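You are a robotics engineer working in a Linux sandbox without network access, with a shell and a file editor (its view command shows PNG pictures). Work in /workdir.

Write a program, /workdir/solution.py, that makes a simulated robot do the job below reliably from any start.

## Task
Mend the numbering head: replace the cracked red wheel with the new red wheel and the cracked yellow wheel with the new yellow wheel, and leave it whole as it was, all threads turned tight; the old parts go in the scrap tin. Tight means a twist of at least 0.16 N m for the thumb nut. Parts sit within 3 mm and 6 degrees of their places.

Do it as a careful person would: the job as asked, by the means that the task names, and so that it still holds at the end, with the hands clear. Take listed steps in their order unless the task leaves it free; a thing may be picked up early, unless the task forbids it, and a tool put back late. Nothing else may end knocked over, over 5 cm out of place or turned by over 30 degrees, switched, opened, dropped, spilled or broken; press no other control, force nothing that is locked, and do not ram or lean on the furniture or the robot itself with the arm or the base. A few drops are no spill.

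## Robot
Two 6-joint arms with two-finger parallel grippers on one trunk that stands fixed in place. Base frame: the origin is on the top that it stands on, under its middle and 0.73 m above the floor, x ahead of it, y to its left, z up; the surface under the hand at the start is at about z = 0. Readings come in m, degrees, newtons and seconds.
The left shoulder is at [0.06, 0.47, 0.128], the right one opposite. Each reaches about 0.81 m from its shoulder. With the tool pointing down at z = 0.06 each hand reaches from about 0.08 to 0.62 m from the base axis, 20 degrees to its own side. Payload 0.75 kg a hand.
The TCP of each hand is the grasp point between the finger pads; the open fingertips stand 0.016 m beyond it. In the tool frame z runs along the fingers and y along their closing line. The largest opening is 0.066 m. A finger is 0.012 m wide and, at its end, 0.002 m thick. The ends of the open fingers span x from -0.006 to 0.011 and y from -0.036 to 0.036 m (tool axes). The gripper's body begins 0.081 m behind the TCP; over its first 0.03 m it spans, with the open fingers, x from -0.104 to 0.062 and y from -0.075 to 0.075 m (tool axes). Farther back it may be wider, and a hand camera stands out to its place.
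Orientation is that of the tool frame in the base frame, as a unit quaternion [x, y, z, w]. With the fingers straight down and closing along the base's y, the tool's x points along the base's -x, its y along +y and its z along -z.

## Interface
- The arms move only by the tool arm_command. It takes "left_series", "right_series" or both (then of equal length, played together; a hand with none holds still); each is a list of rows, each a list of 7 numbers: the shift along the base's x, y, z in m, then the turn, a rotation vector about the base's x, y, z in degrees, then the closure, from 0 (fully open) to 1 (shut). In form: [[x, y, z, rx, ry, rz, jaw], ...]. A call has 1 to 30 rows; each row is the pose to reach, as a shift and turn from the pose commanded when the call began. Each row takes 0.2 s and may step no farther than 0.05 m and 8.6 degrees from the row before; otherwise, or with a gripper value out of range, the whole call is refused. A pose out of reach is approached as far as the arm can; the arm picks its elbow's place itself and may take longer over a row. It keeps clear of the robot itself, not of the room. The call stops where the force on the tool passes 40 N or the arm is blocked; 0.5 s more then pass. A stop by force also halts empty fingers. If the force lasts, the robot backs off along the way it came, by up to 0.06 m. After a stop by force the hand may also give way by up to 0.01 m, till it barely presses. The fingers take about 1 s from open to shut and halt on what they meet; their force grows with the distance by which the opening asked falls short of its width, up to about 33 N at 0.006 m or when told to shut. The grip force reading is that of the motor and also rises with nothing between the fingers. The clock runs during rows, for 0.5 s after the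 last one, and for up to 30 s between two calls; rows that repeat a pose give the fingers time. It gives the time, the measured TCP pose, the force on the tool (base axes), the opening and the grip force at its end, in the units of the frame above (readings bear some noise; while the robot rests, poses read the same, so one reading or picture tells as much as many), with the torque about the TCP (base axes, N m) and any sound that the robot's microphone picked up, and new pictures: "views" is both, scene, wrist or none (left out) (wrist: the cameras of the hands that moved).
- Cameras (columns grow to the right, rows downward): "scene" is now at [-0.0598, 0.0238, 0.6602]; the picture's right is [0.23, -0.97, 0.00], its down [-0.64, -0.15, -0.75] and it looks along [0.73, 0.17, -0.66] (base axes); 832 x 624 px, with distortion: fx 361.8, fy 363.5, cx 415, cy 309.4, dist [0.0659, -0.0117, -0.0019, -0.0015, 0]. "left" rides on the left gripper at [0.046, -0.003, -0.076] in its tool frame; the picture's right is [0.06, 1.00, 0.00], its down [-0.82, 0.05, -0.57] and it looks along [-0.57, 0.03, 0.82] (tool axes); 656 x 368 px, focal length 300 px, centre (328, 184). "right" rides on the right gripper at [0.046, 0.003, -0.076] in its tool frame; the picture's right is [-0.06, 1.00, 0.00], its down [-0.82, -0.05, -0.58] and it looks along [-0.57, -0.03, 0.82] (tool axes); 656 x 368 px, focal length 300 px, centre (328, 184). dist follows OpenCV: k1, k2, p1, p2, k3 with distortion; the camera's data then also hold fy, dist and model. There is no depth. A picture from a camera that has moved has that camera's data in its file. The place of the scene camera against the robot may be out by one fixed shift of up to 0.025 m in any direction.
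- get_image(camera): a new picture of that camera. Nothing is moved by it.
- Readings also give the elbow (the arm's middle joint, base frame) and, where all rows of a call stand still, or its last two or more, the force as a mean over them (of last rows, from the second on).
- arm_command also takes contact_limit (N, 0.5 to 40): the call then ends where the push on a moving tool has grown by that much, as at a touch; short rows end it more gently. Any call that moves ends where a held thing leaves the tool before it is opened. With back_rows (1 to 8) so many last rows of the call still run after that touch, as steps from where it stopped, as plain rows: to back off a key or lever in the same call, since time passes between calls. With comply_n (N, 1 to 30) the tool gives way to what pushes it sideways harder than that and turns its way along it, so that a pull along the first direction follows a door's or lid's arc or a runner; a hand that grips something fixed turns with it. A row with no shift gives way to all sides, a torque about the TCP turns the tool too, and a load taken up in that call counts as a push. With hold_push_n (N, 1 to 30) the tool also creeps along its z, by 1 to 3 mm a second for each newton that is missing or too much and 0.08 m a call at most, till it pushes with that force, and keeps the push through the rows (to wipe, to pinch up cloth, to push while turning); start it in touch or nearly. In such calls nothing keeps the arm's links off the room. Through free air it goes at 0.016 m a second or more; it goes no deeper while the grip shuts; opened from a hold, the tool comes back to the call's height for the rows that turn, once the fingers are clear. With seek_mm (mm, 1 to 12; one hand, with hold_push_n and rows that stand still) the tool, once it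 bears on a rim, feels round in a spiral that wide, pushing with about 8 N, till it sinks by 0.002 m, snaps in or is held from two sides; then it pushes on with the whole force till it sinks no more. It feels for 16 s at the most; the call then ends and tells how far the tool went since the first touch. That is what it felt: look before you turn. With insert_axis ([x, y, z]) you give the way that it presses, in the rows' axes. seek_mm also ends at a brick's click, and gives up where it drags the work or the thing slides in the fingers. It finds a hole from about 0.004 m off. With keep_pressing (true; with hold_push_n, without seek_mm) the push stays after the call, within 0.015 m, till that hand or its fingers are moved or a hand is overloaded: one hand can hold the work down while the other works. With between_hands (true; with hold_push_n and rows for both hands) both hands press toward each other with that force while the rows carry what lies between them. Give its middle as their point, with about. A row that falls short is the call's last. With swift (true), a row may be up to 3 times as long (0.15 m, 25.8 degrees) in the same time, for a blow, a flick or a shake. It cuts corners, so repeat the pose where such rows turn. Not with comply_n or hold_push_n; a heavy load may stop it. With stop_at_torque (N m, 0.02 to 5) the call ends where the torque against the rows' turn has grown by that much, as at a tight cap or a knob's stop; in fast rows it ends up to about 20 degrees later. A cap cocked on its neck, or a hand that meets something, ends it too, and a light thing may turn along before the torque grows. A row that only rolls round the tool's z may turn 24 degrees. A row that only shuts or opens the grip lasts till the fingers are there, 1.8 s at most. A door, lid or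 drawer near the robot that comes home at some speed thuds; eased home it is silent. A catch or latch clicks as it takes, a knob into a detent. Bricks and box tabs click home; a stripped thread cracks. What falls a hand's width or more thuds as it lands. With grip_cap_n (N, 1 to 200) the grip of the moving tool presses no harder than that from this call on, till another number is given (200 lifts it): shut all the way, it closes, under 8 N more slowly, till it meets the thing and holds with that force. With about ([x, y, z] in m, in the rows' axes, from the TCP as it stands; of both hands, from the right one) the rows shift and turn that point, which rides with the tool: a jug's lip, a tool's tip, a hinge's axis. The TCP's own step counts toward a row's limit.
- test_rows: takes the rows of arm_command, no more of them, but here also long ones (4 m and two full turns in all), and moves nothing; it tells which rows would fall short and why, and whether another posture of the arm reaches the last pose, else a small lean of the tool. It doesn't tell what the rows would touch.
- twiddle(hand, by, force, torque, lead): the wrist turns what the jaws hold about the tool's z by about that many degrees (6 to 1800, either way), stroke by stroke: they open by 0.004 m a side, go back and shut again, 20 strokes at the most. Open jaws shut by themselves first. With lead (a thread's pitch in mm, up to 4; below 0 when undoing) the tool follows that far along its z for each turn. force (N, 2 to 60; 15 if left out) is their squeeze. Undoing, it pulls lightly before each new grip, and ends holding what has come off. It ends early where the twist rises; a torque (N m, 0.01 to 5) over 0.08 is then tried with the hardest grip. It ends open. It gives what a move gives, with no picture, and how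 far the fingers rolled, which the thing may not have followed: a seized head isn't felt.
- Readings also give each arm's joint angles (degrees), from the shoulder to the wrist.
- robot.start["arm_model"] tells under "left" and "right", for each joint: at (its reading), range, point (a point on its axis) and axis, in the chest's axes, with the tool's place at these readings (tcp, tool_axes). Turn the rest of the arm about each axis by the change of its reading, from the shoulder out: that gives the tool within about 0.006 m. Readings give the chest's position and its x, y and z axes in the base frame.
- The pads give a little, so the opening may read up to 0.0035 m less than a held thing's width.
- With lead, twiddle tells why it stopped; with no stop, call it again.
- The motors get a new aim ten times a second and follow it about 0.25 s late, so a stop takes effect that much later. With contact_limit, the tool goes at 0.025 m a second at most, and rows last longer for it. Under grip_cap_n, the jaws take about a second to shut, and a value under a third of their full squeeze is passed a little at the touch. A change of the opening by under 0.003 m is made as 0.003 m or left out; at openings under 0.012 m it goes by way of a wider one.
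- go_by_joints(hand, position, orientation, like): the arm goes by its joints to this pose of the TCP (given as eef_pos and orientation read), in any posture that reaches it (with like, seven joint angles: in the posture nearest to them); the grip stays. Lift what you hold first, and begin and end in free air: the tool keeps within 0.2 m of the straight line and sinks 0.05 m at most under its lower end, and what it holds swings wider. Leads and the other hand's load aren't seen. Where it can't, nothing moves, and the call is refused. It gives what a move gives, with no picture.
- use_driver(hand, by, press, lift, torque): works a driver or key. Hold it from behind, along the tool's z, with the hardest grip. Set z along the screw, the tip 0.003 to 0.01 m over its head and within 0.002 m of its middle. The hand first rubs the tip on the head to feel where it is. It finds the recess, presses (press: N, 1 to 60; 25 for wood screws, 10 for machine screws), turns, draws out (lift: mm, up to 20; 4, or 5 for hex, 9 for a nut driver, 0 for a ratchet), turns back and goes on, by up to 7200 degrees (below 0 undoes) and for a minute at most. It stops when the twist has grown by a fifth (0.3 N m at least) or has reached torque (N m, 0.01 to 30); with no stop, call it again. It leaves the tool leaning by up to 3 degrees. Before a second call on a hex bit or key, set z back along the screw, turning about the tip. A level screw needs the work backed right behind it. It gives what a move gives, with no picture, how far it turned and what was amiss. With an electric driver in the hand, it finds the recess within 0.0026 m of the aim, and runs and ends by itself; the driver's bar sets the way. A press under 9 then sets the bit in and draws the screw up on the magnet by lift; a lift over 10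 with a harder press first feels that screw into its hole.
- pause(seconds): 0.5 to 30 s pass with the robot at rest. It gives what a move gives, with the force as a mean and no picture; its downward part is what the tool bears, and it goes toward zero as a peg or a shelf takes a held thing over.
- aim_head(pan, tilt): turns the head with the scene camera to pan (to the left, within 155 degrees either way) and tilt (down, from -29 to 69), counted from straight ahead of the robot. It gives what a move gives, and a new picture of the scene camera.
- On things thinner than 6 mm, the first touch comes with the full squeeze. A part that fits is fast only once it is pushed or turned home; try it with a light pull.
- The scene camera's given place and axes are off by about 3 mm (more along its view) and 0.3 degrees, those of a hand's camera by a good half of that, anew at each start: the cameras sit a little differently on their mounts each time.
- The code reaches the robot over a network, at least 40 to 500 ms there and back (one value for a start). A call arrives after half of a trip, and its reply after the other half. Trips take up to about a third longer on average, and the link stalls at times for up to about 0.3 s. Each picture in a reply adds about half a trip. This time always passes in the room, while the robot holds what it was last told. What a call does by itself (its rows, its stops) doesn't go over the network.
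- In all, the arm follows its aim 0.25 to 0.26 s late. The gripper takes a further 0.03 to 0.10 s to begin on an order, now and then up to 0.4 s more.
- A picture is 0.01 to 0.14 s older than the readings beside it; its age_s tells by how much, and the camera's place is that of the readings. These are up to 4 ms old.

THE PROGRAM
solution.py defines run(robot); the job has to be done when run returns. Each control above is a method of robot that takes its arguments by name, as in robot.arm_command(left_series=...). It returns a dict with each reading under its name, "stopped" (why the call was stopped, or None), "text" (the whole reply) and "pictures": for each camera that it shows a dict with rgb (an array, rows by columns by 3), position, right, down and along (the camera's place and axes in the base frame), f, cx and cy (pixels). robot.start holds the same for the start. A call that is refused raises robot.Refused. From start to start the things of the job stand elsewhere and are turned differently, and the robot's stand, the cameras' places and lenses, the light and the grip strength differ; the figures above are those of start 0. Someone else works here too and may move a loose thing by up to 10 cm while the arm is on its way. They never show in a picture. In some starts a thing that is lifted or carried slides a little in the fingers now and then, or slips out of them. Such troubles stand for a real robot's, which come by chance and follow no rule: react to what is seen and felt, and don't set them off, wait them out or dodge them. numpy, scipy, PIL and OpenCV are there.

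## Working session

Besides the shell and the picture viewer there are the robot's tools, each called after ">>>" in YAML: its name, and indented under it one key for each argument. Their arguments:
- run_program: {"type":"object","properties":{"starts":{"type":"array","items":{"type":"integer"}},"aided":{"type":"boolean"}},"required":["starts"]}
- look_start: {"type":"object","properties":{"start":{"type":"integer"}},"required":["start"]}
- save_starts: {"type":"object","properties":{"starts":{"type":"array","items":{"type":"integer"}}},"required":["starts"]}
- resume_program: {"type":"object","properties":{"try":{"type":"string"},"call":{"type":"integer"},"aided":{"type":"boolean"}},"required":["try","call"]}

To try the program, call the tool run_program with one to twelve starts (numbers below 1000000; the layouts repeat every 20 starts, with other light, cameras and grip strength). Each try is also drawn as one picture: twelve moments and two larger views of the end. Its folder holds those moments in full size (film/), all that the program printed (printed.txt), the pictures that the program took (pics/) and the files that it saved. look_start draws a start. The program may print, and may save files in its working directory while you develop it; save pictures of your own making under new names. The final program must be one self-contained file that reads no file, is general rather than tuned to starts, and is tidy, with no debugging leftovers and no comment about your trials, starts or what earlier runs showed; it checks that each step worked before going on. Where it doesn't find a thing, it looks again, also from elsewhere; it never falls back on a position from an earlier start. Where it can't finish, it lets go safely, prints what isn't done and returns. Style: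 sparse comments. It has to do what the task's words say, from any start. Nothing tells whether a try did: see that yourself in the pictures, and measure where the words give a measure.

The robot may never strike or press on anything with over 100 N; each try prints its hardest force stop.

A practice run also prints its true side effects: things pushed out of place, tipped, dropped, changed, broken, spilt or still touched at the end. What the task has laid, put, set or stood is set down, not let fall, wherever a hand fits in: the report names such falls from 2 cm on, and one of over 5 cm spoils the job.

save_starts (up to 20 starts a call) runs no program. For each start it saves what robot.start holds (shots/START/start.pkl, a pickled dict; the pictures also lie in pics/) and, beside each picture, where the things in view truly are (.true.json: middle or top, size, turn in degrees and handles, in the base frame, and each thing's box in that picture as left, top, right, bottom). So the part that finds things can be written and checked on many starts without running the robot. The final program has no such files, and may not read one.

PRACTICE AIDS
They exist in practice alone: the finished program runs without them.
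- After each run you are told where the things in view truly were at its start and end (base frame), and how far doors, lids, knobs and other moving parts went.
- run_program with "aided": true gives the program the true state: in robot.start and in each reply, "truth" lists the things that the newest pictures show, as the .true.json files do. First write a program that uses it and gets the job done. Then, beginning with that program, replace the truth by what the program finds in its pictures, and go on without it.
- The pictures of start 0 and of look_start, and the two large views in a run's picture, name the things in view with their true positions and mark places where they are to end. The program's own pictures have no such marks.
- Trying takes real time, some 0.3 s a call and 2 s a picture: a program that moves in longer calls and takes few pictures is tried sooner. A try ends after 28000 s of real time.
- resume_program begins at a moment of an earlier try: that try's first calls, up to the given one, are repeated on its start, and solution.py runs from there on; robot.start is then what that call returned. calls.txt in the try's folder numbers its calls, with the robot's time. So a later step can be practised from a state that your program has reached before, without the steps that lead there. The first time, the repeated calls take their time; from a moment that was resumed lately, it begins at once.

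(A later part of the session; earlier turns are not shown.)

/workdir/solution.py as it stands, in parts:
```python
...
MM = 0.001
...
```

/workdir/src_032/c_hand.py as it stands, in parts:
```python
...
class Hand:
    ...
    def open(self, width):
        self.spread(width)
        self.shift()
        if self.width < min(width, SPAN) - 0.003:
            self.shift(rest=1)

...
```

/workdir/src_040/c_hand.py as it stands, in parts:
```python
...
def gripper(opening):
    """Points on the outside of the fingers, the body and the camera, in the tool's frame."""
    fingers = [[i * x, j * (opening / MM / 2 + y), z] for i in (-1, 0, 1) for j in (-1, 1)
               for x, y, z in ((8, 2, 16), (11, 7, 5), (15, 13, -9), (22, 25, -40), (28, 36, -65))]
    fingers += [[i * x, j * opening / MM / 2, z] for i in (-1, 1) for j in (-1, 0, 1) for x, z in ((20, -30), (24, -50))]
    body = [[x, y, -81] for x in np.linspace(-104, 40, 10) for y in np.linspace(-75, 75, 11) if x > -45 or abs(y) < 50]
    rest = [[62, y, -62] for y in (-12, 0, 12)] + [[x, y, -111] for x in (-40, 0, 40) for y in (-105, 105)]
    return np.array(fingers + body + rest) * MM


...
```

```bash
cd /workdir && sed -n 1100,1646p solution.py
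```

```text
            return
        view = hand.look()
        start = part.at if lean(part.at) > LEANS else levelled(part.at)
        starts = start, search(view, part.solids, start, self.s, 0.012)[0][1]
        W, q = self.refine(view, part, starts, tilt=6 if lean(part.at) > LEANS else 2)
        if q < 0.5 or not self.coloured(view, part, W):
            raise Trouble(f'the {part.name} is not where it was')
        twin = {self.red: self.old_red, self.yellow: self.old_yellow}.get(part)
        if twin and not part.on_edge and is_cracked(view, W, self.s):
            twin.at, twin.scrapped, part.at, part.oriented = W, False, None, False
            raise Trouble(f'the {twin.name} lies in place of the {part.name}')
        part.seen_at(W, self.lacks_hub(view, part, W) or self.shows_collar(view, part, W))

    def orient(self, hand, part):
        """Reads the digits on a wheel's rim from a slant."""
        tools = [down(a, part.at[:3, 3] + [0, 0, 0.075]) @ pose([0.09, 0, 0]) for a in range(0, 360, 30)]
        tools = [T for T in tools if self.beyond(T[:3, 3]) < 0.01] or tools
        for _ in range(min(3, len(tools))):
            tool = tools.pop(self.easiest(hand, tools, SPAN + 0.02)[0])
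            self.travel(hand, tool)
            hand.go(tool)
            view = hand.look()
            start = search(view, part.solids, levelled(part.at), self.s, 0.02)[0][1]
            W, q = fit(view, part.solids, start, self.s, (0.01, (2, 2, 1)), (6, 3, 2))
            W, match, lead = read_digits(view, W, self.s)
            if q < 0.5:
                raise Trouble(f'the {part.name} is not where it was')
            if match > 0.55 and lead > 0.08:
                part.at = part.at @ yawed(36 * round(wrap(heading(W) - heading(part.at)) / 36))
                part.oriented = True
                return
        raise Trouble(f'the digits of the {part.name} cannot be read')

    def see_tin(self, view):
        """Measures the tin in a hand's picture; if it is not there, looks for it from afar and returns False."""
        solids = tin(*self.tin_size)
        score, W = search(view, solids, self.tin, 1, 0.025, range(-6, 7, 2))[0]
        W, q = fit(view, solids, W, 1, ((0.01, 0.01, 0.004), (1.5, 1.5, 3)))
        if q + score > 1.0:
            self.tin = self.on_board(W[:2, 3], heading(W))
        elif not any(self.find_tin(view) for view in self.overviews()):
            raise Trouble('the tin is not in sight')
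        return q + score > 1.0

    def see_held(self, hand):
        """Measures how the part sits in the fingers; returns the picture with the part blanked out."""
        view, part = hand.look(), hand.part
        pivot = [0, 0, 0.01]
        slid = [pose([x, 0, z]) @ hand.taken for x, z in ((0, 0), (0.004, 0), (-0.004, 0), (0, 0.004))]
        W, q = max((fit(view, part.solids, hand.T @ H, self.s, (0.004, (0.2, 0.2, 3)), (10, 5, 3), pivot)
                    for H in slid), key=quality)
        swung = [hand.T @ pose([0, 0, 0.01], rot([0, a, 0])) @ up(-0.01) @ inv(hand.T) @ W for a in (-14, 0, 14)]
        loose, better = max((fit(view, part.solids, start, self.s, (0.005, 10), (12, 6, 3), pivot) for start in swung),
                            key=quality)
        if better > q + 0.04 and lean(inv(W) @ loose) > 3:
            W, q = loose, better
        if q > 0.45:
            hand.hold = inv(hand.T) @ W
        self.blank(view, part.solids, W)
        return view

    # Taking and putting down

    def grasp(self, hand, part, grip):
        """Comes down on a part, looking on the way, and shuts the fingers on it."""
        hand.spread(part.opening(self.s))
        self.travel(hand, self.place(part) @ grip)
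        self.foiled.append(self.place(part) @ grip)
        if part in self.stack:
            self.sight(hand, part)
        for height, tol in ((0.05, 0.008), (0.018, 0.003)):
            if hand.T[2, 3] > (self.place(part) @ grip)[2, 3] + 1.5 * height:
                hand.settle(up(height) @ self.place(part) @ grip, tol, 0.3 * height, 3, tries=3)
                self.sight(hand, part)
        hand.settle(up(0.001) @ self.place(part) @ grip, ztol=0.0015, short=0.0045 * (part not in self.stack))
        self.clasp(hand, part, part.at if part.at is not None and lean(part.at) > LEANS else self.place(part), grip)

    def clasp(self, hand, part, W, grip):
        hand.shut(40 if part is self.nut else 28)
        if abs(hand.width - part.width * MM * self.s) > 0.0035:
            raise Trouble(f'the fingers missed the {part.name}')
        seen = inv(hand.T) @ W
        swung = rot([0, swing(seen) - swing(inv(grip)), 0])
        hand.hold = hand.taken = pose(seen[:3, 3] * [1, 0, 1], swung @ grip[:3, :3].T)
        hand.part, hand.full, part.at, part.on_edge = part, hand.width, None, False
        self.foiled.clear()

    def fitting(self, part):
        """The grips with which the fingers pass the guide pin and the wrist has room."""
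        grips = [part.grip(yaw, self.s) for yaw in ((162, -162, 18, -18) if part.shape is wheel else part.yaws)]
        return [grip for grip in grips if abs(self.worker.twist(self.head @ grip)) < 150]

    def height(self):
        """The level of the worker's part, in design mm."""
        return ((self.worker.T @ self.worker.hold)[2, 3] - self.head[2, 3]) / MM / self.s

    def draw(self, level=SHAFT_TOP + 8, step=0.008):
        """Draws the held part up the shaft, too gently to lift the block; False if it holds fast."""
        hand, start = self.worker, self.height()
        line = hand.read[:2, 3].copy()
        for _ in range(30):
            if self.height() > level:
                return True
            hand.shift([*(line - hand.read[:2, 3]) / 3, step if self.height() < start + 7 else 0.014])
            if self.height() > SHAFT_TOP + 8 and hand.part in self.stack:
                self.stack.remove(hand.part)
            if hand.force[2] < -6.5:
                hand.shift([0, 0, -step])
                break
        return False

    def take_off(self, part):
        """Lifts a part a little, rocks it so that the one below does not cling to it, and draws it off."""
        if part is self.nut:
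            return self.unscrew()
        hand, self.doubt = self.worker, part
        grip = min(self.fitting(part), key=lambda T: abs(hand.twist(self.head @ T) - hand.twist(hand.T)))
        self.grasp(hand, part, grip)
        part.oriented = part.seated or part.shape is not wheel
        if self.draw(self.height() + 3, 0.006):
            hand.wobble(4)
        if not self.draw():
            raise Trouble(f'the {part.name} sticks on the shaft')

    def get(self, hand, part):
        """Brings a loose part into the hand, by way of a free spot where it cannot be gripped as needed."""
        for _ in range(4):
            finder = self.locate(hand, part)
            if part.cracked and self.in_tin(part.at):
                return
            grip = self.working_grip(hand, part) if finder is hand else None
            makeshift, room = self.any_grip(finder, part)
            if room < 0 and self.nudge(finder, part):
                continue
            if room < -0.004:
                raise Trouble(f'there is no room to grip the {part.name}')
            self.grasp(finder, part, makeshift if grip is None else grip)
            if part.overturned:
                finder = self.turn_over(finder)
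            elif grip is not None:
                return
            self.put_aside(finder, hand)
        raise Trouble(f'the {part.name} cannot be gripped as needed')

    def working_grip(self, hand, part):
        """A grip in which the part can go straight to its place, or None."""
        if lean(part.at) > LEANS or part.overturned:
            return None
        if not part.cracked:
            if hand.lack(self.place(part) @ part.grip(0, self.s)) > 0.005:
                return None
            if not part.oriented:
                self.orient(hand, part)
        grip, room = self.best_grip(hand, part, part.grips(self.s) if part.cracked else self.fitting(part))
        return grip if room > 0.006 else None

    def any_grip(self, hand, part):
        """A grip, upright unless a slanted one has clearly more room, and that room."""
        def choice(pitch):
            slope = (inv(self.place(part)) @ part.at)[:3, 2]
            across = sorted(part.grips(self.s, pitch), key=lambda grip: abs(grip[:3, 1] @ slope))
            return self.best_grip(hand, part, across[:2] if lean(part.at) > LEANS else across)

        if part.on_edge and part.shape is plate:
            return None, -1
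        upright, slanted = choice(0), max(choice(-20), choice(20), key=quality)
        return slanted if upright[1] < min(slanted[1] - 0.0005, 0.001) else upright

    def best_grip(self, hand, part, grips):
        best, room = self.easiest(hand, [self.place(part) @ grip for grip in grips], part.opening(self.s), part)
        return grips[best], room

    def nudge(self, hand, part):
        """Pushes a part into the open with the shut fingers, which tips a standing one over; False if it cannot."""
        def rooms(way, tool):
            path = np.outer((0, 0.04, 0.08), way[:3, 0])[:, None]
            fingers = self.clearance(apply(hand.within_reach(tool), gripper(0)) + path, part).min()
            return min(fingers, 0.01), self.room(corners + 0.7 * path[1:], part).clip(max=0.04).mean() / 3

        corners = apply(part.at, part.solids[0].points * self.s)
        middle = corners.mean(0)
        height = TIP + max(middle[2] - self.head[2, 3] - 0.004, 0) + 0.009 * part.on_edge
        pushes = []
        for a in range(0, 360, 180 if part.on_edge else 15):
            way = self.on_board(middle, facing(part.at) + a)
            back = apply(inv(way), corners)[:, 0].min() - 0.025
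            tools = [way @ down(yaw, [back, 0, height]) for yaw in range(0, 360, 90)]
            pushes += [(way, tool) for tool in tools if abs(hand.twist(tool)) < 150]
        way, tool = max(pushes, key=lambda push: sum(rooms(*push)))
        if rooms(way, tool)[0] < 0.004:
            return False
        self.travel(hand, tool)
        hand.shut(10)
        hand.settle(up(0.045) @ tool, 0.003, 0.005, 3, tries=3)
        part.lost_at(way @ pose([0.045, 0, 0]))
        hand.shift([0, 0, tool[2, 3] - hand.T[2, 3]], step=0.005, contact_limit=5)
        hand.shift(0.08 * way[:3, 0], step=0.005, contact_limit=7)
        return True

    def turn_over(self, giver):
        """Passes the held part to the other hand, fingertips to fingertips; returns that hand."""
        part, taker = giver.part, next(hand for hand in self.hands if hand is not giver)
        part.oriented = part.shape is not wheel
        taker.spread(SPAN)
        for hand, gap in ((giver, 0.02), (taker, 0.13)):
            side = np.sign(hand.shoulder[1])
            self.set_out(hand)
            hand.go(down(36, [0.21, side * gap, 0.28]))
            hand.shift(w=[-90 * side, 0, 0])
        W = giver.T @ giver.hold @ part.over
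        grip = min(part.grips(self.s), key=lambda T: np.linalg.norm(taker.off(W @ T)[1]))
        for gap in (0.05, 0.03, 0.018, 0):
            view = taker.look()
            view.T = inv(W) @ view.T
            start = search(view, part.solids, pose(), self.s, 0.01 + gap, (-12, 0, 12))[0][1]
            seen, q = self.refine(view, part, [start], tilt=6)
            if q < 0.5:
                raise Trouble(f'the {part.name} is not seen in the {giver.side} hand')
            W = W @ seen @ yawed(wrap(heading(seen), part.period) - heading(seen))
            taker.shift(*taker.off(W @ up(gap) @ grip), step=0.01)
        taker.settle(W @ grip, 0.002, 0.0015, 3)
        self.clasp(taker, part, W, grip)
        giver.release(SPAN)
        return taker

    def put_aside(self, hand, taker):
        """Lays the held part on bare baize, within reach of the hand that will take it next."""
        part = hand.part
        spots = self.board_points(0.04, 0.01)
        spots[:, 2] = self.head[2, 3]
        space = np.vstack([circle(0.015, 0.005, 4), circle(0.036, 0.005, 16), circle(0.065, 0.1, 24)])
        room = self.clearance(spots[:, None] + space)
        lack = {h: np.array([h.lack(down(0, p + [0, 0, 0.03])) for p in spots]) for h in self.hands}
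        score = room.clip(max=0.035) + 10 * room.clip(max=0) - 0.03 * np.linalg.norm(spots - self.head[:3, 3], axis=1)
        for h in hand, taker:
            score -= np.interp(lack[h], (-0.53, -0.33, -0.06, -0.005, 0.5), (0.2, 0, 0, 0.005, 1))
        if hand is taker:
            score -= 0.3 * (0.06 - np.maximum(*lack.values())).clip(0)
        righting = pose(R=rot([0, -np.clip(swing(hand.hold), -38, 38) * (lean(hand.hold) > 35), 0]))
        for _ in range(5):
            tried = sum(np.linalg.norm(spots - bad, axis=1) < 0.04 for bad in self.shunned[-5:])
            spot = spots[np.argmax(score - tried)]
            self.shunned.append(spot)
            tools = [down(a, spot + [0, 0, 0.02]) @ righting for a in range(0, 360, 15)]
            tool = tools[self.easiest(hand, tools, part.opening(self.s))[0]]
            if self.bare(self.glance(hand, tool), spot):
                break
        self.travel(hand, tool)
        self.lower(hand, tool, spot[2], hand.width + 0.016)
        self.shunned.clear()
        part.oriented &= lean(part.at) < LEANS or part.shape is not wheel
        part.at = levelled(part.at) if lean(part.at) < 45 else self.on_board(spot)

    def bare(self, view, spot):
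        points = spot + np.vstack([circle(r, 0.005, round(r * 3000)) for r in np.arange(0.003, 0.035, 0.002)])
        uv = view.pixels(points[self.beyond(points) < -0.03])
        edges = np.linalg.norm(sample(view.grain, uv), axis=1) * view.is_free(uv) > 0.55
        return edges.mean() < 0.03

    def lower(self, hand, tool, floor, opening):
        """Lowers the held part at the tool's place until it touches the floor, and lets go.

        Each failure widens what passes for the floor, so that the hand gets rid of the part in the end."""
        part, slack = hand.part, 0.008 + 0.008 * hand.balks
        hand.balks += 1
        corners = np.vstack([solid.points for solid in part.solids]) * self.s
        tool = hand.within_reach(tool)
        tool = up(floor - apply(tool @ hand.hold, corners)[:, 2].min()) @ tool
        if hand.T[2, 3] > tool[2, 3] + slack + 0.052:
            hand.settle(up(slack + 0.032) @ tool, 0.005, 0.02, 4, tries=2)
        hand.settle(up(slack + 0.004) @ tool, 0.003, 0.005, 2, tries=3)
        for _ in range(4):
            if hand.shift([0, 0, -0.03], step=0.004, contact_limit=5) and hand.T[2, 3] < tool[2, 3] + slack:
                break
        else:
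            raise Trouble(f'something is in the way of the {part.name}')
        part.at = hand.T @ hand.hold
        hand.release(opening)
        self.doubt = None
        hand.rise(hand.T[2, 3] + 0.04)

    # The steps of the job

    def strip(self, part):
        self.take_off(part)
        self.inspected = False
        taker = self.reacher(self.worker, self.berth(part), 0.02) if part.cracked else self.worker
        if not part.cracked or taker is not self.worker:
            self.put_aside(self.worker, taker)

    def berth(self, part):
        """The place for a cracked wheel: the far end of the tin, or midway in the room that the other one leaves."""
        end = self.tin_size[0] * MM / 2
        for other in self.parts:
            if other is not part and other.at is not None and self.in_tin(other.at):
                x = (inv(self.tin) @ other.at)[0, 3]
                return self.tin @ pose([(x - math.copysign(end + 0.015, x)) / 2, 0, 0])
        ends = [self.tin @ pose([side * (end - 0.037), 0, 0]) for side in (-1, 1)]
        return max(ends, key=lambda W: apart(W, self.head))

    def scrap(self, part):
        hand = self.worker if self.worker.part is part else self.reacher(self.worker, self.berth(part), 0.02)
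        if hand.part is not part:
            self.get(hand, part)
        if hand.part is part:
            self.lay_in_tin(hand)
            hand.rise(self.cruise())
            view = hand.look()
            W = self.recognise(view, part, part.at, 0.03)
            if W is None or not self.see_tin(view) or not self.in_tin(W):
                raise Trouble(f'the {part.name} does not lie in the tin')
            part.at = W
        part.scrapped = True

    def lay_in_tin(self, hand):
        part = hand.part
        for _ in range(3):
            tools = [self.berth(part) @ down(a, [0, 0, 0.025]) for a in (0, 180)]
            yaw = 180 * self.easiest(hand, tools, hand.width + 0.008)[0]
            if self.see_tin(self.glance(hand, self.tin @ down(yaw) @ pose([0.065, 0, 0]))):
                break
        else:
            raise Trouble('the tin is not where it was')
        self.travel(hand, self.berth(part) @ down(yaw))
        hand.settle(self.berth(part) @ down(yaw, [0, 0, 0.07]), 0.004, 0.01, 3, tries=3)
        view, solids = self.see_held(hand), tin(*self.tin_size)
        W, q = max((fit(view, solids, self.tin @ pose([0, y, z]), 1, ((0.001, 0.004, 0.004), (1, 1, 2)), (8, 4))
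                    for y in np.arange(-0.009, 0.01, 0.003) for z in (-0.005, 0, 0.005)), key=quality)
        if q < 0.4:
            raise Trouble('the tin is not where it was')
        self.tin = self.on_board(W[:2, 3], heading(W))
        hand.settle(self.berth(part) @ down(yaw, [0, 0, 0.052]), 0.002, 0.005, 2, tries=3)
        self.lower(hand, self.berth(part) @ down(yaw, [0, 0, 0.025]), self.tin[2, 3] + 0.004, hand.width + 0.008)

    def mount(self, part):
        hand = self.worker
        self.get(hand, part)
        self.bring_over_shaft()
        self.slide_down(part.seat)
        hand.release(part.opening(self.s))
        hand.rise(hand.T[2, 3] + 0.035)
        seen = self.see_on_shaft(self.see_head(), part, [part.seat])
        if not seen or not part.seated:
            raise Trouble(f'the {part.name} does not sit right')
        self.doubt = None

    def bring_over_shaft(self):
        hand, part = self.worker, self.worker.part
        self.doubt = part
        view = self.glance(hand, self.on_shaft(SHAFT_TOP) @ inv(hand.hold))
        W, q = max(self.track_head(view, 0.012), key=quality)
        if q < 0.55 or apart(W @ up(0.1), self.head) > 0.013:
            raise Trouble('the head is not where it was')
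        self.travel(hand, self.on_shaft(SHAFT_TOP) @ inv(hand.hold))
        hand.settle(self.on_shaft(SHAFT_TOP + 20) @ inv(hand.hold), 0.002, 0.005, 1, tries=3)
        self.see_held(hand)
        if lean(hand.hold) > 12 or np.linalg.norm((hand.hold - hand.taken)[:3, 3]) > 0.006:
            raise Trouble(f'the {part.name} has slid in the fingers')
        self.hover()

    def hover(self):
        self.worker.settle(self.on_shaft(SHAFT_TOP + 6) @ inv(self.worker.hold), 0.0008, 0.0025, 1, tries=3)

    def slide_down(self, seat):
        """Lowers the held part along the shaft, feeling for the way where it catches."""
        hand, part = self.worker, self.worker.part
        spirals = [3, 3, 4.5, 4.5, 6]
        for _ in range(36):
            d, w = hand.off(self.on_shaft(seat) @ inv(hand.hold))
            steer = 0.6 * (self.height() > SHAFT_TOP)
            step = 0.004 if self.height() > 92 else 0.014
            hand.shift([*steer * d[:2], -np.clip(0.002 - d[2], 0.002, step)], w / 2, step=0.006)
            if self.height() < seat + 2.2 and hand.force[2] > 4.5 or self.height() < seat - 4:
                self.stack.append(part)
                part.level, part.turn = seat, 0.0
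                return
            if hand.force[2] > 6:
                if not spirals:
                    break
                caught = self.height()
                hand.shift(rest=3, hold_push_n=6, seek_mm=spirals.pop(0))
                if self.height() > max(caught - 1.5, SHAFT_TOP - 4) and apart(hand.T @ hand.hold, self.head) > 0.0035:
                    hand.rise(hand.T[2, 3] + 0.012)
                    self.hover()
        self.draw()
        raise Trouble(f'the {part.name} does not go down the shaft')

    def nut_yaw(self, twist):
        return self.worker.bearing(self.head) + twist - heading(self.head)

    def grip_nut(self, twist):
        """Takes the nut with the wrist wound up, and bears down so that the loose block stays put."""
        self.doubt = self.nut
        self.worker.rise(self.cruise())
        self.grasp(self.worker, self.nut, self.nut.grip(self.nut_yaw(twist), self.s))
        self.worker.shift(rest=7, hold_push_n=PUSH)

    def turn_nut(self, twist, **options):
        return self.worker.roll(twist - self.worker.twist(self.worker.T), hold_push_n=PUSH, **options)

    def unscrew(self):
        hand, loose = self.worker, 0
        for _ in range(18):
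            self.grip_nut(-STROKE)
            high = self.nut.level > THREAD_TOP - 2
            if high and not loose and self.draw(step=0.004):
                return
            if not loose:
                before = hand.read
                self.turn_nut(45 - STROKE)
                loose = int(abs(hand.torque[2]) < 0.14 and apart(before, hand.read) < 0.003)
            if loose:
                self.turn_nut(STROKE)
                loose += 1
                if (high or loose > 6) and self.draw(step=0.004):
                    return
            hand.release(self.nut.opening(self.s))
        raise Trouble('the thumb nut does not come off')

    def screw_on(self):
        hand, part = self.worker, self.nut
        if part not in self.stack:
            self.get(hand, part)
            turn = yawed(heading(inv(hand.hold)[:3, :3] @ DOWN) - self.nut_yaw(STROKE - 15))
            hand.hold, hand.taken = hand.hold @ turn, hand.taken @ turn
            self.bring_over_shaft()
            self.slide_down(THREAD_TOP)
        for _ in range(14):
            if hand.part is None:
                self.grip_nut(STROKE)
            near = part.level < part.seat + 3.5
            tight = self.turn_nut(-STROKE, turn=6 if near else 23, stop_at_torque=0.12) and near and self.tighten()
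            hand.release(part.opening(self.s))
            if tight:
                break
        else:
            raise Trouble('the thumb nut does not get tight')
        hand.rise(hand.T[2, 3] + 0.03)
        self.sight(hand, part)
        self.tight, self.doubt = True, None

    def tighten(self):
        """Turns the nut on in small steps; True if it then bears well over the twist that is asked."""
        hand, twists = self.worker, [0.0]
        while np.mean(twists[-2:]) < 1.8 * TIGHT and len(twists) < 12 and hand.twist(hand.T) > -169:
            hand.roll(-2, rest=1, hold_push_n=PUSH)
            twists.append(hand.torque[2])
        return np.mean(twists[-2:]) > 1.55 * TIGHT

    def empty_hands(self):
        for hand in sorted(self.hands, key=lambda hand: hand.part is not None):
            part = hand.part
            if part is not None and part not in self.stack:
                hand.part = None
                hand.shift(rest=1)
                if hand.width > hand.full - 0.008:
                    hand.part, doubt = part, self.doubt
                    self.put_aside(hand, hand)
                    self.doubt = doubt
                    continue
                part.lost_at(self.on_board(hand.T[:2, 3]))
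            if not hand.parked:
                hand.release(max(hand.width, hand.full + 0.012))
                hand.rise(self.cruise())

    def recover(self):
        """Leaves both hands empty and clear, and finds out what became of the part that was being handled."""
        self.empty_hands()
        if self.doubt is not None:
            self.inspect()

    def inspect(self):
        """Measures the head anew and looks which parts are on its shaft."""
        if self.doubt and self.doubt not in self.stack:
            self.stack.append(self.doubt)
            self.doubt.level = self.doubt.seat
        view = self.find_head(lambda: self.see_head(0.05, unsure=2))
        for part in self.stack[:-3:-1]:
            if self.see_on_shaft(view, part, np.arange(part.seat, SHAFT_TOP + 1, 4)):
                part.at = None
                break
            self.stack.pop()
            part.oriented &= part.at is not None or part.shape is not wheel
            if part is self.doubt and self.unperch(view, part):
                break
        self.inspected, self.doubt = True, None

    def unperch(self, view, part):
        """Lays a part aside if it has fallen onto the head."""
        hand, W = self.worker, self.perch(view, part)
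        if W is not None:
            part.lost_at(W)
            part.seen_at(W, False)
            self.grasp(hand, part, self.any_grip(hand, part)[0])
            self.put_aside(hand, hand)
        return W is not None

    def steps(self):
        """What remains to be done, from how things stand now."""
        wanted = [self.white, self.red, self.blue, self.yellow, self.plate, self.nut]
        right = 0
        while right < len(self.stack) and self.stack[right] is wanted[right] and wanted[right].seated:
            right += 1
        steps = [('find the things', self.survey)] * (not self.surveyed)
        loose = [part for part in self.parts if part.cracked and not part.scrapped and part not in self.stack]
        for part in loose + self.stack[right:][::-1]:
            steps += [(f'take off the {part.name}', self.strip, part)] * (part in self.stack)
            steps += [(f'scrap the {part.name}', self.scrap, part)] * part.cracked
        steps += [('check the stripped head', self.inspect)] * (not self.inspected)
        steps += [(f'put on the {part.name}', self.mount, part) for part in wanted[right:-1]]
        return steps + [('tighten the thumb nut', self.screw_on)] * (not self.tight)

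    def attempt(self, step, *args):
        """Does a step or, if the last one failed, puts things straight instead; True if that worked."""
        try:
            if self.trouble:
                self.recover()
                self.trouble = None
            else:
                step(*args)
        except (Trouble, self.robot.Refused) as trouble:
            self.trouble = trouble
        return not self.trouble

    def run(self):
        failures = Counter()
        while self.steps():
            name, *step = self.steps()[0]
            failures[name] += not self.attempt(*step)
            if failures[name] > PATIENCE:
                print(f'Stopped, as {self.trouble}. Not done: ' + ', '.join(step[0] for step in self.steps()) + '.')
                break
        for _ in range(PATIENCE):
            self.doubt = self.trouble = None
            if self.attempt(self.withdraw):
                return
        print(f'The hands are not clear, as {self.trouble}.')

    def withdraw(self):
        self.empty_hands()
        for hand in self.hands:
            self.park(hand)


def run(robot):
    Job(robot).run()
```

```bash
cd /workdir && python - <<'E'
p='src/c_hand.py'
s=open(p).read()
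old="    fingers += [[i * x, j * opening / MM / 2, z] for i in (-1, 1) for j in (-1, 0, 1) for x, z in ((20, -30), (24, -50))]\n"
new="    fingers += [[i * x, j * opening / MM / 2, z] for i in (-1, 1) for j in (-1, 0, 1)\n                for x, z in ((20, -30), (24, -50))]\n"
assert old in s
open(p,'w').write(s.replace(old,new))
E
python dev/strip.py && python dev/lint.py; cp solution.py dev/final_040.py; rm -r src_040; cp -r src src_040; cat dev/mk.sh; cat dev/ov.sh; dev/mk.sh; wc solution.py; ls runs | tail -5; df -h . | tail -1
```

```text
1647 lines 78667 chars; longest 119
attrs never read []
#!/bin/bash
cd /workdir && cat src/[a-e]_*.py src/z_log.py > solution.py && python -c "import ast;ast.parse(open('solution.py').read())" && (python -m pyflakes solution.py 2>/dev/null | head; true)
#!/bin/bash
# overview of a run: troubles and end
for d in /workdir/runs/$1_start*; do echo "--- $(basename $d)"; awk -v all="$2" '/^  #/{n=$1" "$2} /^=====/{step=$0} /^== /{sub_=$0} /TROUBLE/{print n, $0, "|", substr(step,7), "|", substr(sub_,4)} /REAL|Error|REFUSED/{print n,$0} all&&/^==/{print n,$0}' $d/log.txt | cut -c1-190; done
 1758 10694 85377 solution.py
036_start3
036_start5
037_start2
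038_start3
039_start3
/dev/vda        252G  8.1G   74G  10% /
```

>>> run_program:
  starts: [120,121,122,123,124,125,126,127,128,129,130,131]

```text
start 120: the program ran to its end; ended at 813 s after 601 calls; force stops 0; side effects: none; picture: runs/040_start120/film.png
truly, at the start (base frame, m): white wheel middle [0.35, 0.026, 0.047], turned -95.0 degrees; red wheel middle [0.379, 0.148, 0.018], turned -86.0 degrees; blue wheel middle [0.35, 0.026, 0.073], turned -95.0 degrees; yellow wheel middle [0.493, 0.319, 0.018], turned 40.0 degrees; end plate middle [0.35, 0.019, 0.098], turned -95.0 degrees; thumb nut middle [0.35, 0.026, 0.111], turned -95.0 degrees; cracked red wheel middle [0.35, 0.026, 0.06], turned -95.0 degrees; cracked yellow wheel middle [0.35, 0.026, 0.086], turned -95.0 degrees; scrap tin top [0.386, -0.185, 0.015], turned -95.0 degrees; scrap tin middle [0.386, -0.185, 0.022], turned -95.0 degrees; service block middle [0.35, 0.026, 0.063], turned -95.0 degrees; grey baize board middle [0.35, 0.026, 0.005], turned -95.0 degrees; leaflet middle [0.594, -0.156, 0.131], turned -91.0 degrees; sleeve heat sealer bar middle [0.628, 0.228, 0.096], turned to -0.0 degrees (shut 0.0, open 24.0); library seal press lever middle [0.339, 0.484, 0.132], turned to -0.0 degrees (shut 0.0, open 26.0); sleeve heat sealer middle [0.618, 0.229, 0.038], turned -95.0 degrees
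truly, at the end (base frame, m): white wheel middle [0.35, 0.026, 0.047], turned -96.0 degrees; red wheel middle [0.35, 0.025, 0.06], turned -96.0 degrees; blue wheel middle [0.35, 0.025, 0.073], turned -96.0 degrees; yellow wheel middle [0.35, 0.025, 0.086], turned -96.0 degrees; end plate middle [0.349, 0.018, 0.098], turned -96.0 degrees; thumb nut middle [0.35, 0.025, 0.111], turned 22.0 degrees; cracked red wheel middle [0.387, -0.155, 0.022], turned -150.0 degrees; cracked yellow wheel middle [0.387, -0.206, 0.022], turned -149.0 degrees; scrap tin top [0.387, -0.186, 0.015], turned -95.0 degrees; library seal press lever middle [0.339, 0.484, 0.132], turned to -0.0 degrees (shut 0.0, open 26.0); library seal press seal die middle [0.366, 0.482, 0.058], slid to -0.0 (shut 0.0, open 0.016); library seal press middle [0.366, 0.482, 0.05], turned -95.0 degrees; numbering press knob middle [0.259, -0.663, 0.075], turned to -0.0 degrees (shut 0.0, open 18.0); hole punch lever middle [0.361, 0.673, 0.075], turned to -0.0 degrees (shut 0.0, open 20.0); postage printer print key middle [0.543, -0.478, 0.13], slid to -0.0 (shut 0.0, open 0.003); numbering press middle [0.263, -0.664, 0.043], turned -95.0 degrees
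truly, parts that move: sleeve heat sealer bar turns from 0 (shut) to 24 (open) degrees: -0 at the start, -0 to -0 on the way, -0 at the end; library seal press lever turns from 0 (shut) to 26 (open) degrees: -0 at the start, -0 to -0 on the way, -0 at the end; library seal press seal die slides from 0 (shut) to 16 (open) mm: -0 at the start, -0 to -0 on the way, -0 at the end; hole punch lever turns from 0 (shut) to 20 (open) degrees: -0 at the start, -0 to -0 on the way, -0 at the end; postage printer print key slides from 0 (shut) to 3 (open) mm: -0 at the start, -0 to -0 on the way, -0 at the end; numbering press knob turns from 0 (shut) to 18 (open) degrees: -0 at the start, -0 to -0 on the way, -0 at the end; coin counting bank zero key slides from 0 (shut) to 3 (open) mm: -0 at the start, -0 to -0 on the way, -0 at the end

start 121: the program ran to its end; ended at 699 s after 551 calls; force stops 0; side effects: none; picture: runs/040_start121/film.png
truly, at the start (base frame, m): white wheel middle [0.341, 0.149, 0.042], turned -87.0 degrees; red wheel middle [0.378, 0.26, 0.013], turned -123.0 degrees; blue wheel middle [0.341, 0.149, 0.069], turned -87.0 degrees; yellow wheel middle [0.333, 0.478, 0.013], turned 148.0 degrees; end plate middle [0.342, 0.141, 0.094], turned -87.0 degrees; thumb nut middle [0.341, 0.149, 0.107], turned -87.0 degrees; cracked red wheel middle [0.341, 0.149, 0.055], turned -87.0 degrees; cracked yellow wheel middle [0.341, 0.149, 0.082], turned -87.0 degrees; scrap tin top [0.401, -0.05, 0.01], turned -87.0 degrees; scrap tin middle [0.401, -0.05, 0.018], turned -87.0 degrees; service block middle [0.341, 0.149, 0.058], turned -87.0 degrees; grey baize board middle [0.341, 0.149, 0.001], turned -87.0 degrees; leaflet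 middle [0.6, 0.001, 0.134], turned -90.0 degrees; library seal press lever middle [0.27, 0.601, 0.128], turned to -0.0 degrees (shut 0.0, open 26.0); sleeve heat sealer bar middle [0.59, 0.386, 0.091], turned to -0.0 degrees (shut 0.0, open 24.0); library seal press seal die middle [0.297, 0.603, 0.054], slid to -0.0 (shut 0.0, open 0.016)
truly, at the end (base frame, m): white wheel middle [0.34, 0.15, 0.042], turned -89.0 degrees; red wheel middle [0.34, 0.15, 0.055], turned -89.0 degrees; blue wheel middle [0.341, 0.15, 0.069], turned -89.0 degrees; yellow wheel middle [0.341, 0.15, 0.082], turned -89.0 degrees; end plate middle [0.34, 0.142, 0.094], turned -88.0 degrees; thumb nut middle [0.34, 0.15, 0.107], turned 103.0 degrees; cracked red wheel middle [0.404, -0.03, 0.017], turned -70.0 degrees; cracked yellow wheel middle [0.406, -0.08, 0.017], turned -177.0 degrees; scrap tin top [0.401, -0.05, 0.01], turned -87.0 degrees; library seal press lever middle [0.27, 0.601, 0.128], turned to -0.0 degrees (shut 0.0, open 26.0); numbering press knob middle [0.342, -0.546, 0.07], turned to -0.0 degrees (shut 0.0, open 18.0); library seal press seal die middle [0.297, 0.603, 0.054], slid to -0.0 (shut 0.0, open 0.016); numbering press middle [0.346, -0.546, 0.038], turned -87.0 degrees; library seal press middle [0.297, 0.603, 0.045], turned -87.0 degrees; coin counting bank zero key middle [0.505, 0.667, 0.075], slid to -0.0 (shut 0.0, open 0.003); sleeve heat sealer bar middle [0.59, 0.386, 0.091], turned to -0.0 degrees (shut 0.0, open 24.0)
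truly, parts that move: library seal press lever turns from 0 (shut) to 26 (open) degrees: -0 at the start, -0 to -0 on the way, -0 at the end; sleeve heat sealer bar turns from 0 (shut) to 24 (open) degrees: -0 at the start, -0 to -0 on the way, -0 at the end; library seal press seal die slides from 0 (shut) to 16 (open) mm: -0 at the start, -0 to -0 on the way, -0 at the end; coin counting bank zero key slides from 0 (shut) to 3 (open) mm: -0 at the start, -0 to -0 on the way, -0 at the end; hole punch lever turns from 0 (shut) to 20 (open) degrees: -0 at the start, -0 to -0 on the way, -0 at the end; numbering press knob turns from 0 (shut) to 18 (open) degrees: -0 at the start, -0 to -0 on the way, -0 at the end; postage printer print key slides from 0 (shut) to 3 (open) mm: -0 at the start, -0 to -0 on the way, -0 at the end

start 122: the program ran to its end; ended at 754 s after 627 calls; force stops 0; side effects: none; picture: runs/040_start122/film.png
truly, at the start (base frame, m): white wheel middle [0.325, 0.067, 0.04], turned -85.0 degrees; red wheel middle [0.299, 0.217, 0.012], turned -121.0 degrees; blue wheel middle [0.325, 0.067, 0.065], turned -85.0 degrees; yellow wheel middle [0.304, 0.402, 0.011], turned -169.0 degrees; end plate middle [0.326, 0.06, 0.089], turned -85.0 degrees; thumb nut middle [0.325, 0.067, 0.102], turned -85.0 degrees; cracked red wheel middle [0.325, 0.067, 0.053], turned -85.0 degrees; cracked yellow wheel middle [0.325, 0.067, 0.078], turned -85.0 degrees; scrap tin top [0.397, -0.126, 0.01], turned -85.0 degrees; numbering press knob middle [0.356, -0.628, 0.069], turned to -0.0 degrees (shut 0.0, open 18.0); postage printer print key middle [0.603, -0.395, 0.124], slid to -0.0 (shut 0.0, open 0.003); service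 block middle [0.325, 0.067, 0.055], turned -85.0 degrees; grey baize board middle [0.325, 0.067, 0.0], turned -85.0 degrees; numbering press middle [0.36, -0.627, 0.037], turned -85.0 degrees; postage printer middle [0.615, -0.394, 0.057], turned -85.0 degrees; sleeve heat sealer bar middle [0.564, 0.314, 0.091], turned to -0.0 degrees (shut 0.0, open 24.0)
truly, at the end (base frame, m): white wheel middle [0.324, 0.068, 0.04], turned -89.0 degrees; red wheel middle [0.324, 0.068, 0.053], turned -87.0 degrees; blue wheel middle [0.324, 0.068, 0.065], turned -87.0 degrees; yellow wheel middle [0.324, 0.068, 0.078], turned -87.0 degrees; end plate middle [0.325, 0.06, 0.089], turned -88.0 degrees; thumb nut middle [0.324, 0.068, 0.102], turned 45.0 degrees; cracked red wheel middle [0.395, -0.102, 0.016], turned -140.0 degrees; cracked yellow wheel middle [0.402, -0.154, 0.016], turned -103.0 degrees; scrap tin top [0.398, -0.127, 0.01], turned -85.0 degrees; library seal press lever middle [0.249, 0.529, 0.127], turned to -0.0 degrees (shut 0.0, open 26.0); library seal press seal die middle [0.276, 0.529, 0.053], slid to -0.0 (shut 0.0, open 0.016); library seal press middle [0.276, 0.529, 0.044], turned -88.0 degrees; numbering press knob middle [0.356, -0.628, 0.069], turned to -0.0 degrees (shut 0.0, open 18.0); coin counting bank zero key middle [0.466, 0.592, 0.074], slid to -0.0 (shut 0.0, open 0.003); numbering press middle [0.36, -0.627, 0.037], turned -85.0 degrees; coin counting bank lid middle [0.539, 0.633, 0.099], turned to -0.0 degrees (shut 0.0, open 100.0)
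truly, parts that move: numbering press knob turns from 0 (shut) to 18 (open) degrees: -0 at the start, -0 to -0 on the way, -0 at the end; postage printer print key slides from 0 (shut) to 3 (open) mm: -0 at the start, -0 to -0 on the way, -0 at the end; sleeve heat sealer bar turns from 0 (shut) to 24 (open) degrees: -0 at the start, -0 to -0 on the way, -0 at the end; library seal press lever turns from 0 (shut) to 26 (open) degrees: -0 at the start, -0 to -0 on the way, -0 at the end; library seal press seal die slides from 0 (shut) to 16 (open) mm: -0 at the start, -0 to -0 on the way, -0 at the end; coin counting bank zero key slides from 0 (shut) to 3 (open) mm: -0 at the start, -0 to -0 on the way, -0 at the end; hole punch lever turns from 0 (shut) to 20 (open) degrees: -0 at the start, -0 to -0 on the way, -0 at the end; coin counting bank lid turns from 0 (shut) to 100 (open) degrees: -0 at the start, -0 to -0 on the way, -0 at the end

start 123: the program ran to its end; ended at 800 s after 596 calls; force stops 0; side effects: none; picture: runs/040_start123/film.png
truly, at the start (base frame, m): white wheel middle [0.325, -0.016, 0.041], turned -97.0 degrees; red wheel middle [0.346, 0.096, 0.012], turned -132.0 degrees; blue wheel middle [0.325, -0.016, 0.067], turned -97.0 degrees; yellow wheel middle [0.41, 0.283, 0.012], turned 18.0 degrees; end plate middle [0.324, -0.024, 0.092], turned -97.0 degrees; thumb nut middle [0.325, -0.016, 0.104], turned -97.0 degrees; cracked red wheel middle [0.325, -0.016, 0.054], turned -97.0 degrees; cracked yellow wheel middle [0.325, -0.016, 0.08], turned -97.0 degrees; scrap tin top [0.354, -0.223, 0.01], turned -97.0 degrees; scrap tin middle [0.354, -0.223, 0.017], turned -97.0 degrees; leaflet middle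 [0.565, -0.18, 0.133], turned -98.0 degrees; service block middle [0.325, -0.016, 0.057], turned -97.0 degrees; grey baize board middle [0.325, -0.016, 0.0], turned -97.0 degrees; postage printer print key middle [0.501, -0.526, 0.125], slid to -0.0 (shut 0.0, open 0.003); picture postcard middle [0.695, -0.248, 0.303], turned -97.0 degrees; picture postcard middle [0.675, -0.416, 0.303], turned -97.0 degrees
truly, at the end (base frame, m): white wheel middle [0.328, -0.018, 0.041], turned -100.0 degrees; red wheel middle [0.328, -0.017, 0.054], turned -101.0 degrees; blue wheel middle [0.328, -0.018, 0.067], turned -101.0 degrees; yellow wheel middle [0.328, -0.017, 0.08], turned -101.0 degrees; end plate middle [0.327, -0.025, 0.092], turned -99.0 degrees; thumb nut middle [0.328, -0.018, 0.104], turned 99.0 degrees; cracked red wheel middle [0.354, -0.199, 0.016], turned -115.0 degrees; cracked yellow wheel middle [0.35, -0.252, 0.016], turned -117.0 degrees; scrap tin top [0.354, -0.222, 0.01], turned -97.0 degrees; library seal press lever middle [0.33, 0.442, 0.127], turned to -0.0 degrees (shut 0.0, open 26.0); library seal press seal die middle [0.357, 0.438, 0.053], slid to -0.0 (shut 0.0, open 0.016); postage printer print key middle [0.501, -0.526, 0.125], slid to -0.0 (shut 0.0, open 0.003); hole punch lever middle [0.358, 0.63, 0.069], turned to -0.0 degrees (shut 0.0, open 20.0); library seal press middle [0.357, 0.438, 0.044], turned -97.0 degrees; numbering press knob middle [0.211, -0.702, 0.069], turned to -0.0 degrees (shut 0.0, open 18.0); hole punch middle [0.357, 0.63, 0.025], turned -97.0 degrees
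truly, parts that move: postage printer print key slides from 0 (shut) to 3 (open) mm: -0 at the start, -0 to -0 on the way, -0 at the end; library seal press lever turns from 0 (shut) to 26 (open) degrees: -0 at the start, -0 to -0 on the way, -0 at the end; library seal press seal die slides from 0 (shut) to 16 (open) mm: -0 at the start, -0 to -0 on the way, -0 at the end; hole punch lever turns from 0 (shut) to 20 (open) degrees: -0 at the start, -0 to -0 on the way, -0 at the end; numbering press knob turns from 0 (shut) to 18 (open) degrees: -0 at the start, -0 to -0 on the way, -0 at the end; sleeve heat sealer bar turns from 0 (shut) to 24 (open) degrees: -0 at the start, -0 to -0 on the way, -0 at the end; coin counting bank zero key slides from 0 (shut) to 3 (open) mm: -0 at the start, -0 to -0 on the way, -0 at the end

start 124: the program ran to its end; ended at 651 s after 565 calls; force stops 0; side effects: none; picture: runs/040_start124/film.png
truly, at the start (base frame, m): white wheel middle [0.362, 0.107, 0.048], turned -97.0 degrees; red wheel middle [0.476, 0.186, 0.018], turned -60.0 degrees; blue wheel middle [0.362, 0.107, 0.075], turned -97.0 degrees; yellow wheel middle [0.45, 0.39, 0.018], turned 134.0 degrees; end plate middle [0.361, 0.099, 0.101], turned -97.0 degrees; thumb nut middle [0.362, 0.107, 0.114], turned -97.0 degrees; cracked red wheel middle [0.362, 0.107, 0.061], turned -97.0 degrees; cracked yellow wheel middle [0.362, 0.107, 0.089], turned -97.0 degrees; scrap tin top [0.391, -0.094, 0.015], turned -97.0 degrees; service block middle [0.362, 0.107, 0.064], turned -97.0 degrees; grey baize board middle [0.362, 0.107, 0.005], turned -97.0 degrees; scrap tin middle [0.391, -0.094, 0.022], turned -97.0 degrees; sleeve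 heat sealer bar middle [0.647, 0.299, 0.096], turned to -0.0 degrees (shut 0.0, open 24.0); library seal press lever middle [0.366, 0.565, 0.132], turned to -0.0 degrees (shut 0.0, open 26.0); sleeve heat sealer middle [0.636, 0.301, 0.038], turned -97.0 degrees; leaflet middle [0.616, -0.078, 0.122], turned -103.0 degrees
truly, at the end (base frame, m): white wheel middle [0.363, 0.107, 0.048], turned -95.0 degrees; red wheel middle [0.363, 0.107, 0.061], turned -98.0 degrees; blue wheel middle [0.362, 0.107, 0.075], turned -98.0 degrees; yellow wheel middle [0.363, 0.107, 0.089], turned -97.0 degrees; end plate middle [0.362, 0.099, 0.101], turned -98.0 degrees; thumb nut middle [0.362, 0.107, 0.114], turned -40.0 degrees; cracked red wheel middle [0.398, -0.066, 0.022], turned -114.0 degrees; cracked yellow wheel middle [0.391, -0.12, 0.022], turned -150.0 degrees; scrap tin top [0.392, -0.094, 0.015], turned -97.0 degrees; library seal press lever middle [0.366, 0.565, 0.132], turned to -0.0 degrees (shut 0.0, open 26.0); numbering press knob middle [0.248, -0.579, 0.075], turned to -0.0 degrees (shut 0.0, open 18.0); library seal press seal die middle [0.393, 0.562, 0.058], slid to -0.0 (shut 0.0, open 0.016); numbering press middle [0.251, -0.579, 0.043], turned -97.0 degrees; postage printer print key middle [0.537, -0.403, 0.13], slid to -0.0 (shut 0.0, open 0.003); library seal press middle [0.393, 0.562, 0.05], turned -97.0 degrees; postage printer middle [0.55, -0.404, 0.062], turned -97.0 degrees
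truly, parts that move: sleeve heat sealer bar turns from 0 (shut) to 24 (open) degrees: -0 at the start, -0 to -0 on the way, -0 at the end; library seal press lever turns from 0 (shut) to 26 (open) degrees: -0 at the start, -0 to -0 on the way, -0 at the end; library seal press seal die slides from 0 (shut) to 16 (open) mm: -0 at the start, -0 to -0 on the way, -0 at the end; hole punch lever turns from 0 (shut) to 20 (open) degrees: -0 at the start, -0 to -0 on the way, -0 at the end; numbering press knob turns from 0 (shut) to 18 (open) degrees: -0 at the start, -0 to -0 on the way, -0 at the end; postage printer print key slides from 0 (shut) to 3 (open) mm: -0 at the start, -0 to -0 on the way, -0 at the end; coin counting bank zero key slides from 0 (shut) to 3 (open) mm: -0 at the start, -0 to -0 on the way, -0 at the end

start 125: the program ran to its end; ended at 719 s after 573 calls; force stops 0; side effects: none; picture: runs/040_start125/film.png
truly, at the start (base frame, m): white wheel middle [0.322, 0.088, 0.043], turned -85.0 degrees; red wheel middle [0.388, 0.194, 0.013], turned 175.0 degrees; blue wheel middle [0.322, 0.088, 0.07], turned -85.0 degrees; yellow wheel middle [0.244, 0.368, 0.013], turned 71.0 degrees; end plate middle [0.323, 0.08, 0.096], turned -85.0 degrees; thumb nut middle [0.322, 0.088, 0.109], turned -85.0 degrees; cracked red wheel middle [0.322, 0.088, 0.056], turned -85.0 degrees; cracked yellow wheel middle [0.322, 0.088, 0.084], turned -85.0 degrees; scrap tin top [0.395, -0.107, 0.01], turned -85.0 degrees; numbering press knob middle [0.356, -0.606, 0.07], turned to -0.0 degrees (shut 0.0, open 18.0); postage printer print key middle [0.602, -0.373, 0.125], slid to -0.0 (shut 0.0, open 0.003); service block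 middle [0.322, 0.088, 0.059], turned -85.0 degrees; numbering press middle [0.36, -0.606, 0.038], turned -85.0 degrees; grey baize board middle [0.322, 0.088, 0.001], turned -85.0 degrees; sleeve heat sealer bar middle [0.56, 0.336, 0.091], turned to -0.0 degrees (shut 0.0, open 24.0); sleeve heat sealer middle [0.549, 0.335, 0.033], turned -85.0 degrees
truly, at the end (base frame, m): white wheel middle [0.322, 0.088, 0.043], turned -85.0 degrees; red wheel middle [0.323, 0.088, 0.056], turned -85.0 degrees; blue wheel middle [0.322, 0.088, 0.07], turned -85.0 degrees; yellow wheel middle [0.323, 0.088, 0.084], turned -84.0 degrees; end plate middle [0.324, 0.08, 0.096], turned -85.0 degrees; thumb nut middle [0.323, 0.088, 0.109], turned 41.0 degrees; cracked red wheel middle [0.395, -0.087, 0.017], turned -103.0 degrees; cracked yellow wheel middle [0.4, -0.138, 0.017], turned -104.0 degrees; scrap tin top [0.395, -0.107, 0.01], turned -85.0 degrees; library seal press lever middle [0.23, 0.537, 0.128], turned to -0.0 degrees (shut 0.0, open 26.0); library seal press seal die middle [0.257, 0.539, 0.054], slid to -0.0 (shut 0.0, open 0.016); numbering press knob middle [0.356, -0.606, 0.07], turned to -0.0 degrees (shut 0.0, open 18.0); library seal press middle [0.257, 0.539, 0.045], turned -85.0 degrees; coin counting bank zero key middle [0.462, 0.613, 0.075], slid to -0.0 (shut 0.0, open 0.003); numbering press middle [0.36, -0.606, 0.038], turned -85.0 degrees; hole punch lever middle [0.217, 0.726, 0.07], turned to -0.0 degrees (shut 0.0, open 20.0)
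truly, parts that move: numbering press knob turns from 0 (shut) to 18 (open) degrees: -0 at the start, -0 to -0 on the way, -0 at the end; postage printer print key slides from 0 (shut) to 3 (open) mm: -0 at the start, -0 to -0 on the way, -0 at the end; sleeve heat sealer bar turns from 0 (shut) to 24 (open) degrees: -0 at the start, -0 to -0 on the way, -0 at the end; library seal press lever turns from 0 (shut) to 26 (open) degrees: -0 at the start, -0 to -0 on the way, -0 at the end; library seal press seal die slides from 0 (shut) to 16 (open) mm: -0 at the start, -0 to -0 on the way, -0 at the end; coin counting bank zero key slides from 0 (shut) to 3 (open) mm: -0 at the start, -0 to -0 on the way, -0 at the end; hole punch lever turns from 0 (shut) to 20 (open) degrees: -0 at the start, -0 to -0 on the way, -0 at the end

start 126: the program ran to its end; ended at 815 s after 541 calls; force stops 0; side effects: none; picture: runs/040_start126/film.png
truly, at the start (base frame, m): white wheel middle [0.354, 0.194, 0.042], turned -91.0 degrees; red wheel middle [0.366, 0.329, 0.014], turned 49.0 degrees; blue wheel middle [0.354, 0.194, 0.068], turned -91.0 degrees; yellow wheel middle [0.358, 0.442, 0.014], turned 65.0 degrees; end plate middle [0.354, 0.187, 0.093], turned -91.0 degrees; thumb nut middle [0.354, 0.194, 0.106], turned -91.0 degrees; cracked red wheel middle [0.354, 0.194, 0.055], turned -91.0 degrees; cracked yellow wheel middle [0.354, 0.194, 0.081], turned -91.0 degrees; scrap tin top [0.406, -0.006, 0.011], turned -91.0 degrees; scrap tin middle [0.406, -0.006, 0.017], turned -91.0 degrees; service block middle [0.354, 0.194, 0.058], turned -91.0 degrees; grey baize board middle [0.354, 0.194, 0.001], turned -91.0 degrees; leaflet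 middle [0.62, 0.067, 0.118], turned -85.0 degrees; library seal press lever middle [0.311, 0.65, 0.128], turned to -0.0 degrees (shut 0.0, open 26.0); sleeve heat sealer bar middle [0.617, 0.415, 0.091], turned to -0.0 degrees (shut 0.0, open 24.0); postage printer print key middle [0.582, -0.295, 0.125], slid to -0.0 (shut 0.0, open 0.003)
truly, at the end (base frame, m): white wheel middle [0.349, 0.193, 0.042], turned -97.0 degrees; red wheel middle [0.35, 0.192, 0.055], turned -98.0 degrees; blue wheel middle [0.349, 0.192, 0.068], turned -96.0 degrees; yellow wheel middle [0.35, 0.192, 0.081], turned -96.0 degrees; end plate middle [0.349, 0.185, 0.093], turned -97.0 degrees; thumb nut middle [0.349, 0.193, 0.106], turned -119.0 degrees; cracked red wheel middle [0.407, 0.023, 0.017], turned -109.0 degrees; cracked yellow wheel middle [0.401, -0.033, 0.017], turned -37.0 degrees; scrap tin top [0.406, -0.006, 0.011], turned -91.0 degrees; numbering press knob middle [0.312, -0.5, 0.07], turned to -0.0 degrees (shut 0.0, open 18.0); library seal press lever middle [0.311, 0.65, 0.128], turned to -0.0 degrees (shut 0.0, open 26.0); numbering press middle [0.316, -0.5, 0.038], turned -91.0 degrees; library seal press seal die middle [0.338, 0.649, 0.054], slid to -0.0 (shut 0.0, open 0.016); library seal press middle [0.338, 0.649, 0.045], turned -91.0 degrees; service block middle [0.349, 0.193, 0.058], turned -96.0 degrees; postage printer print key middle [0.582, -0.295, 0.125], slid to -0.0 (shut 0.0, open 0.003)
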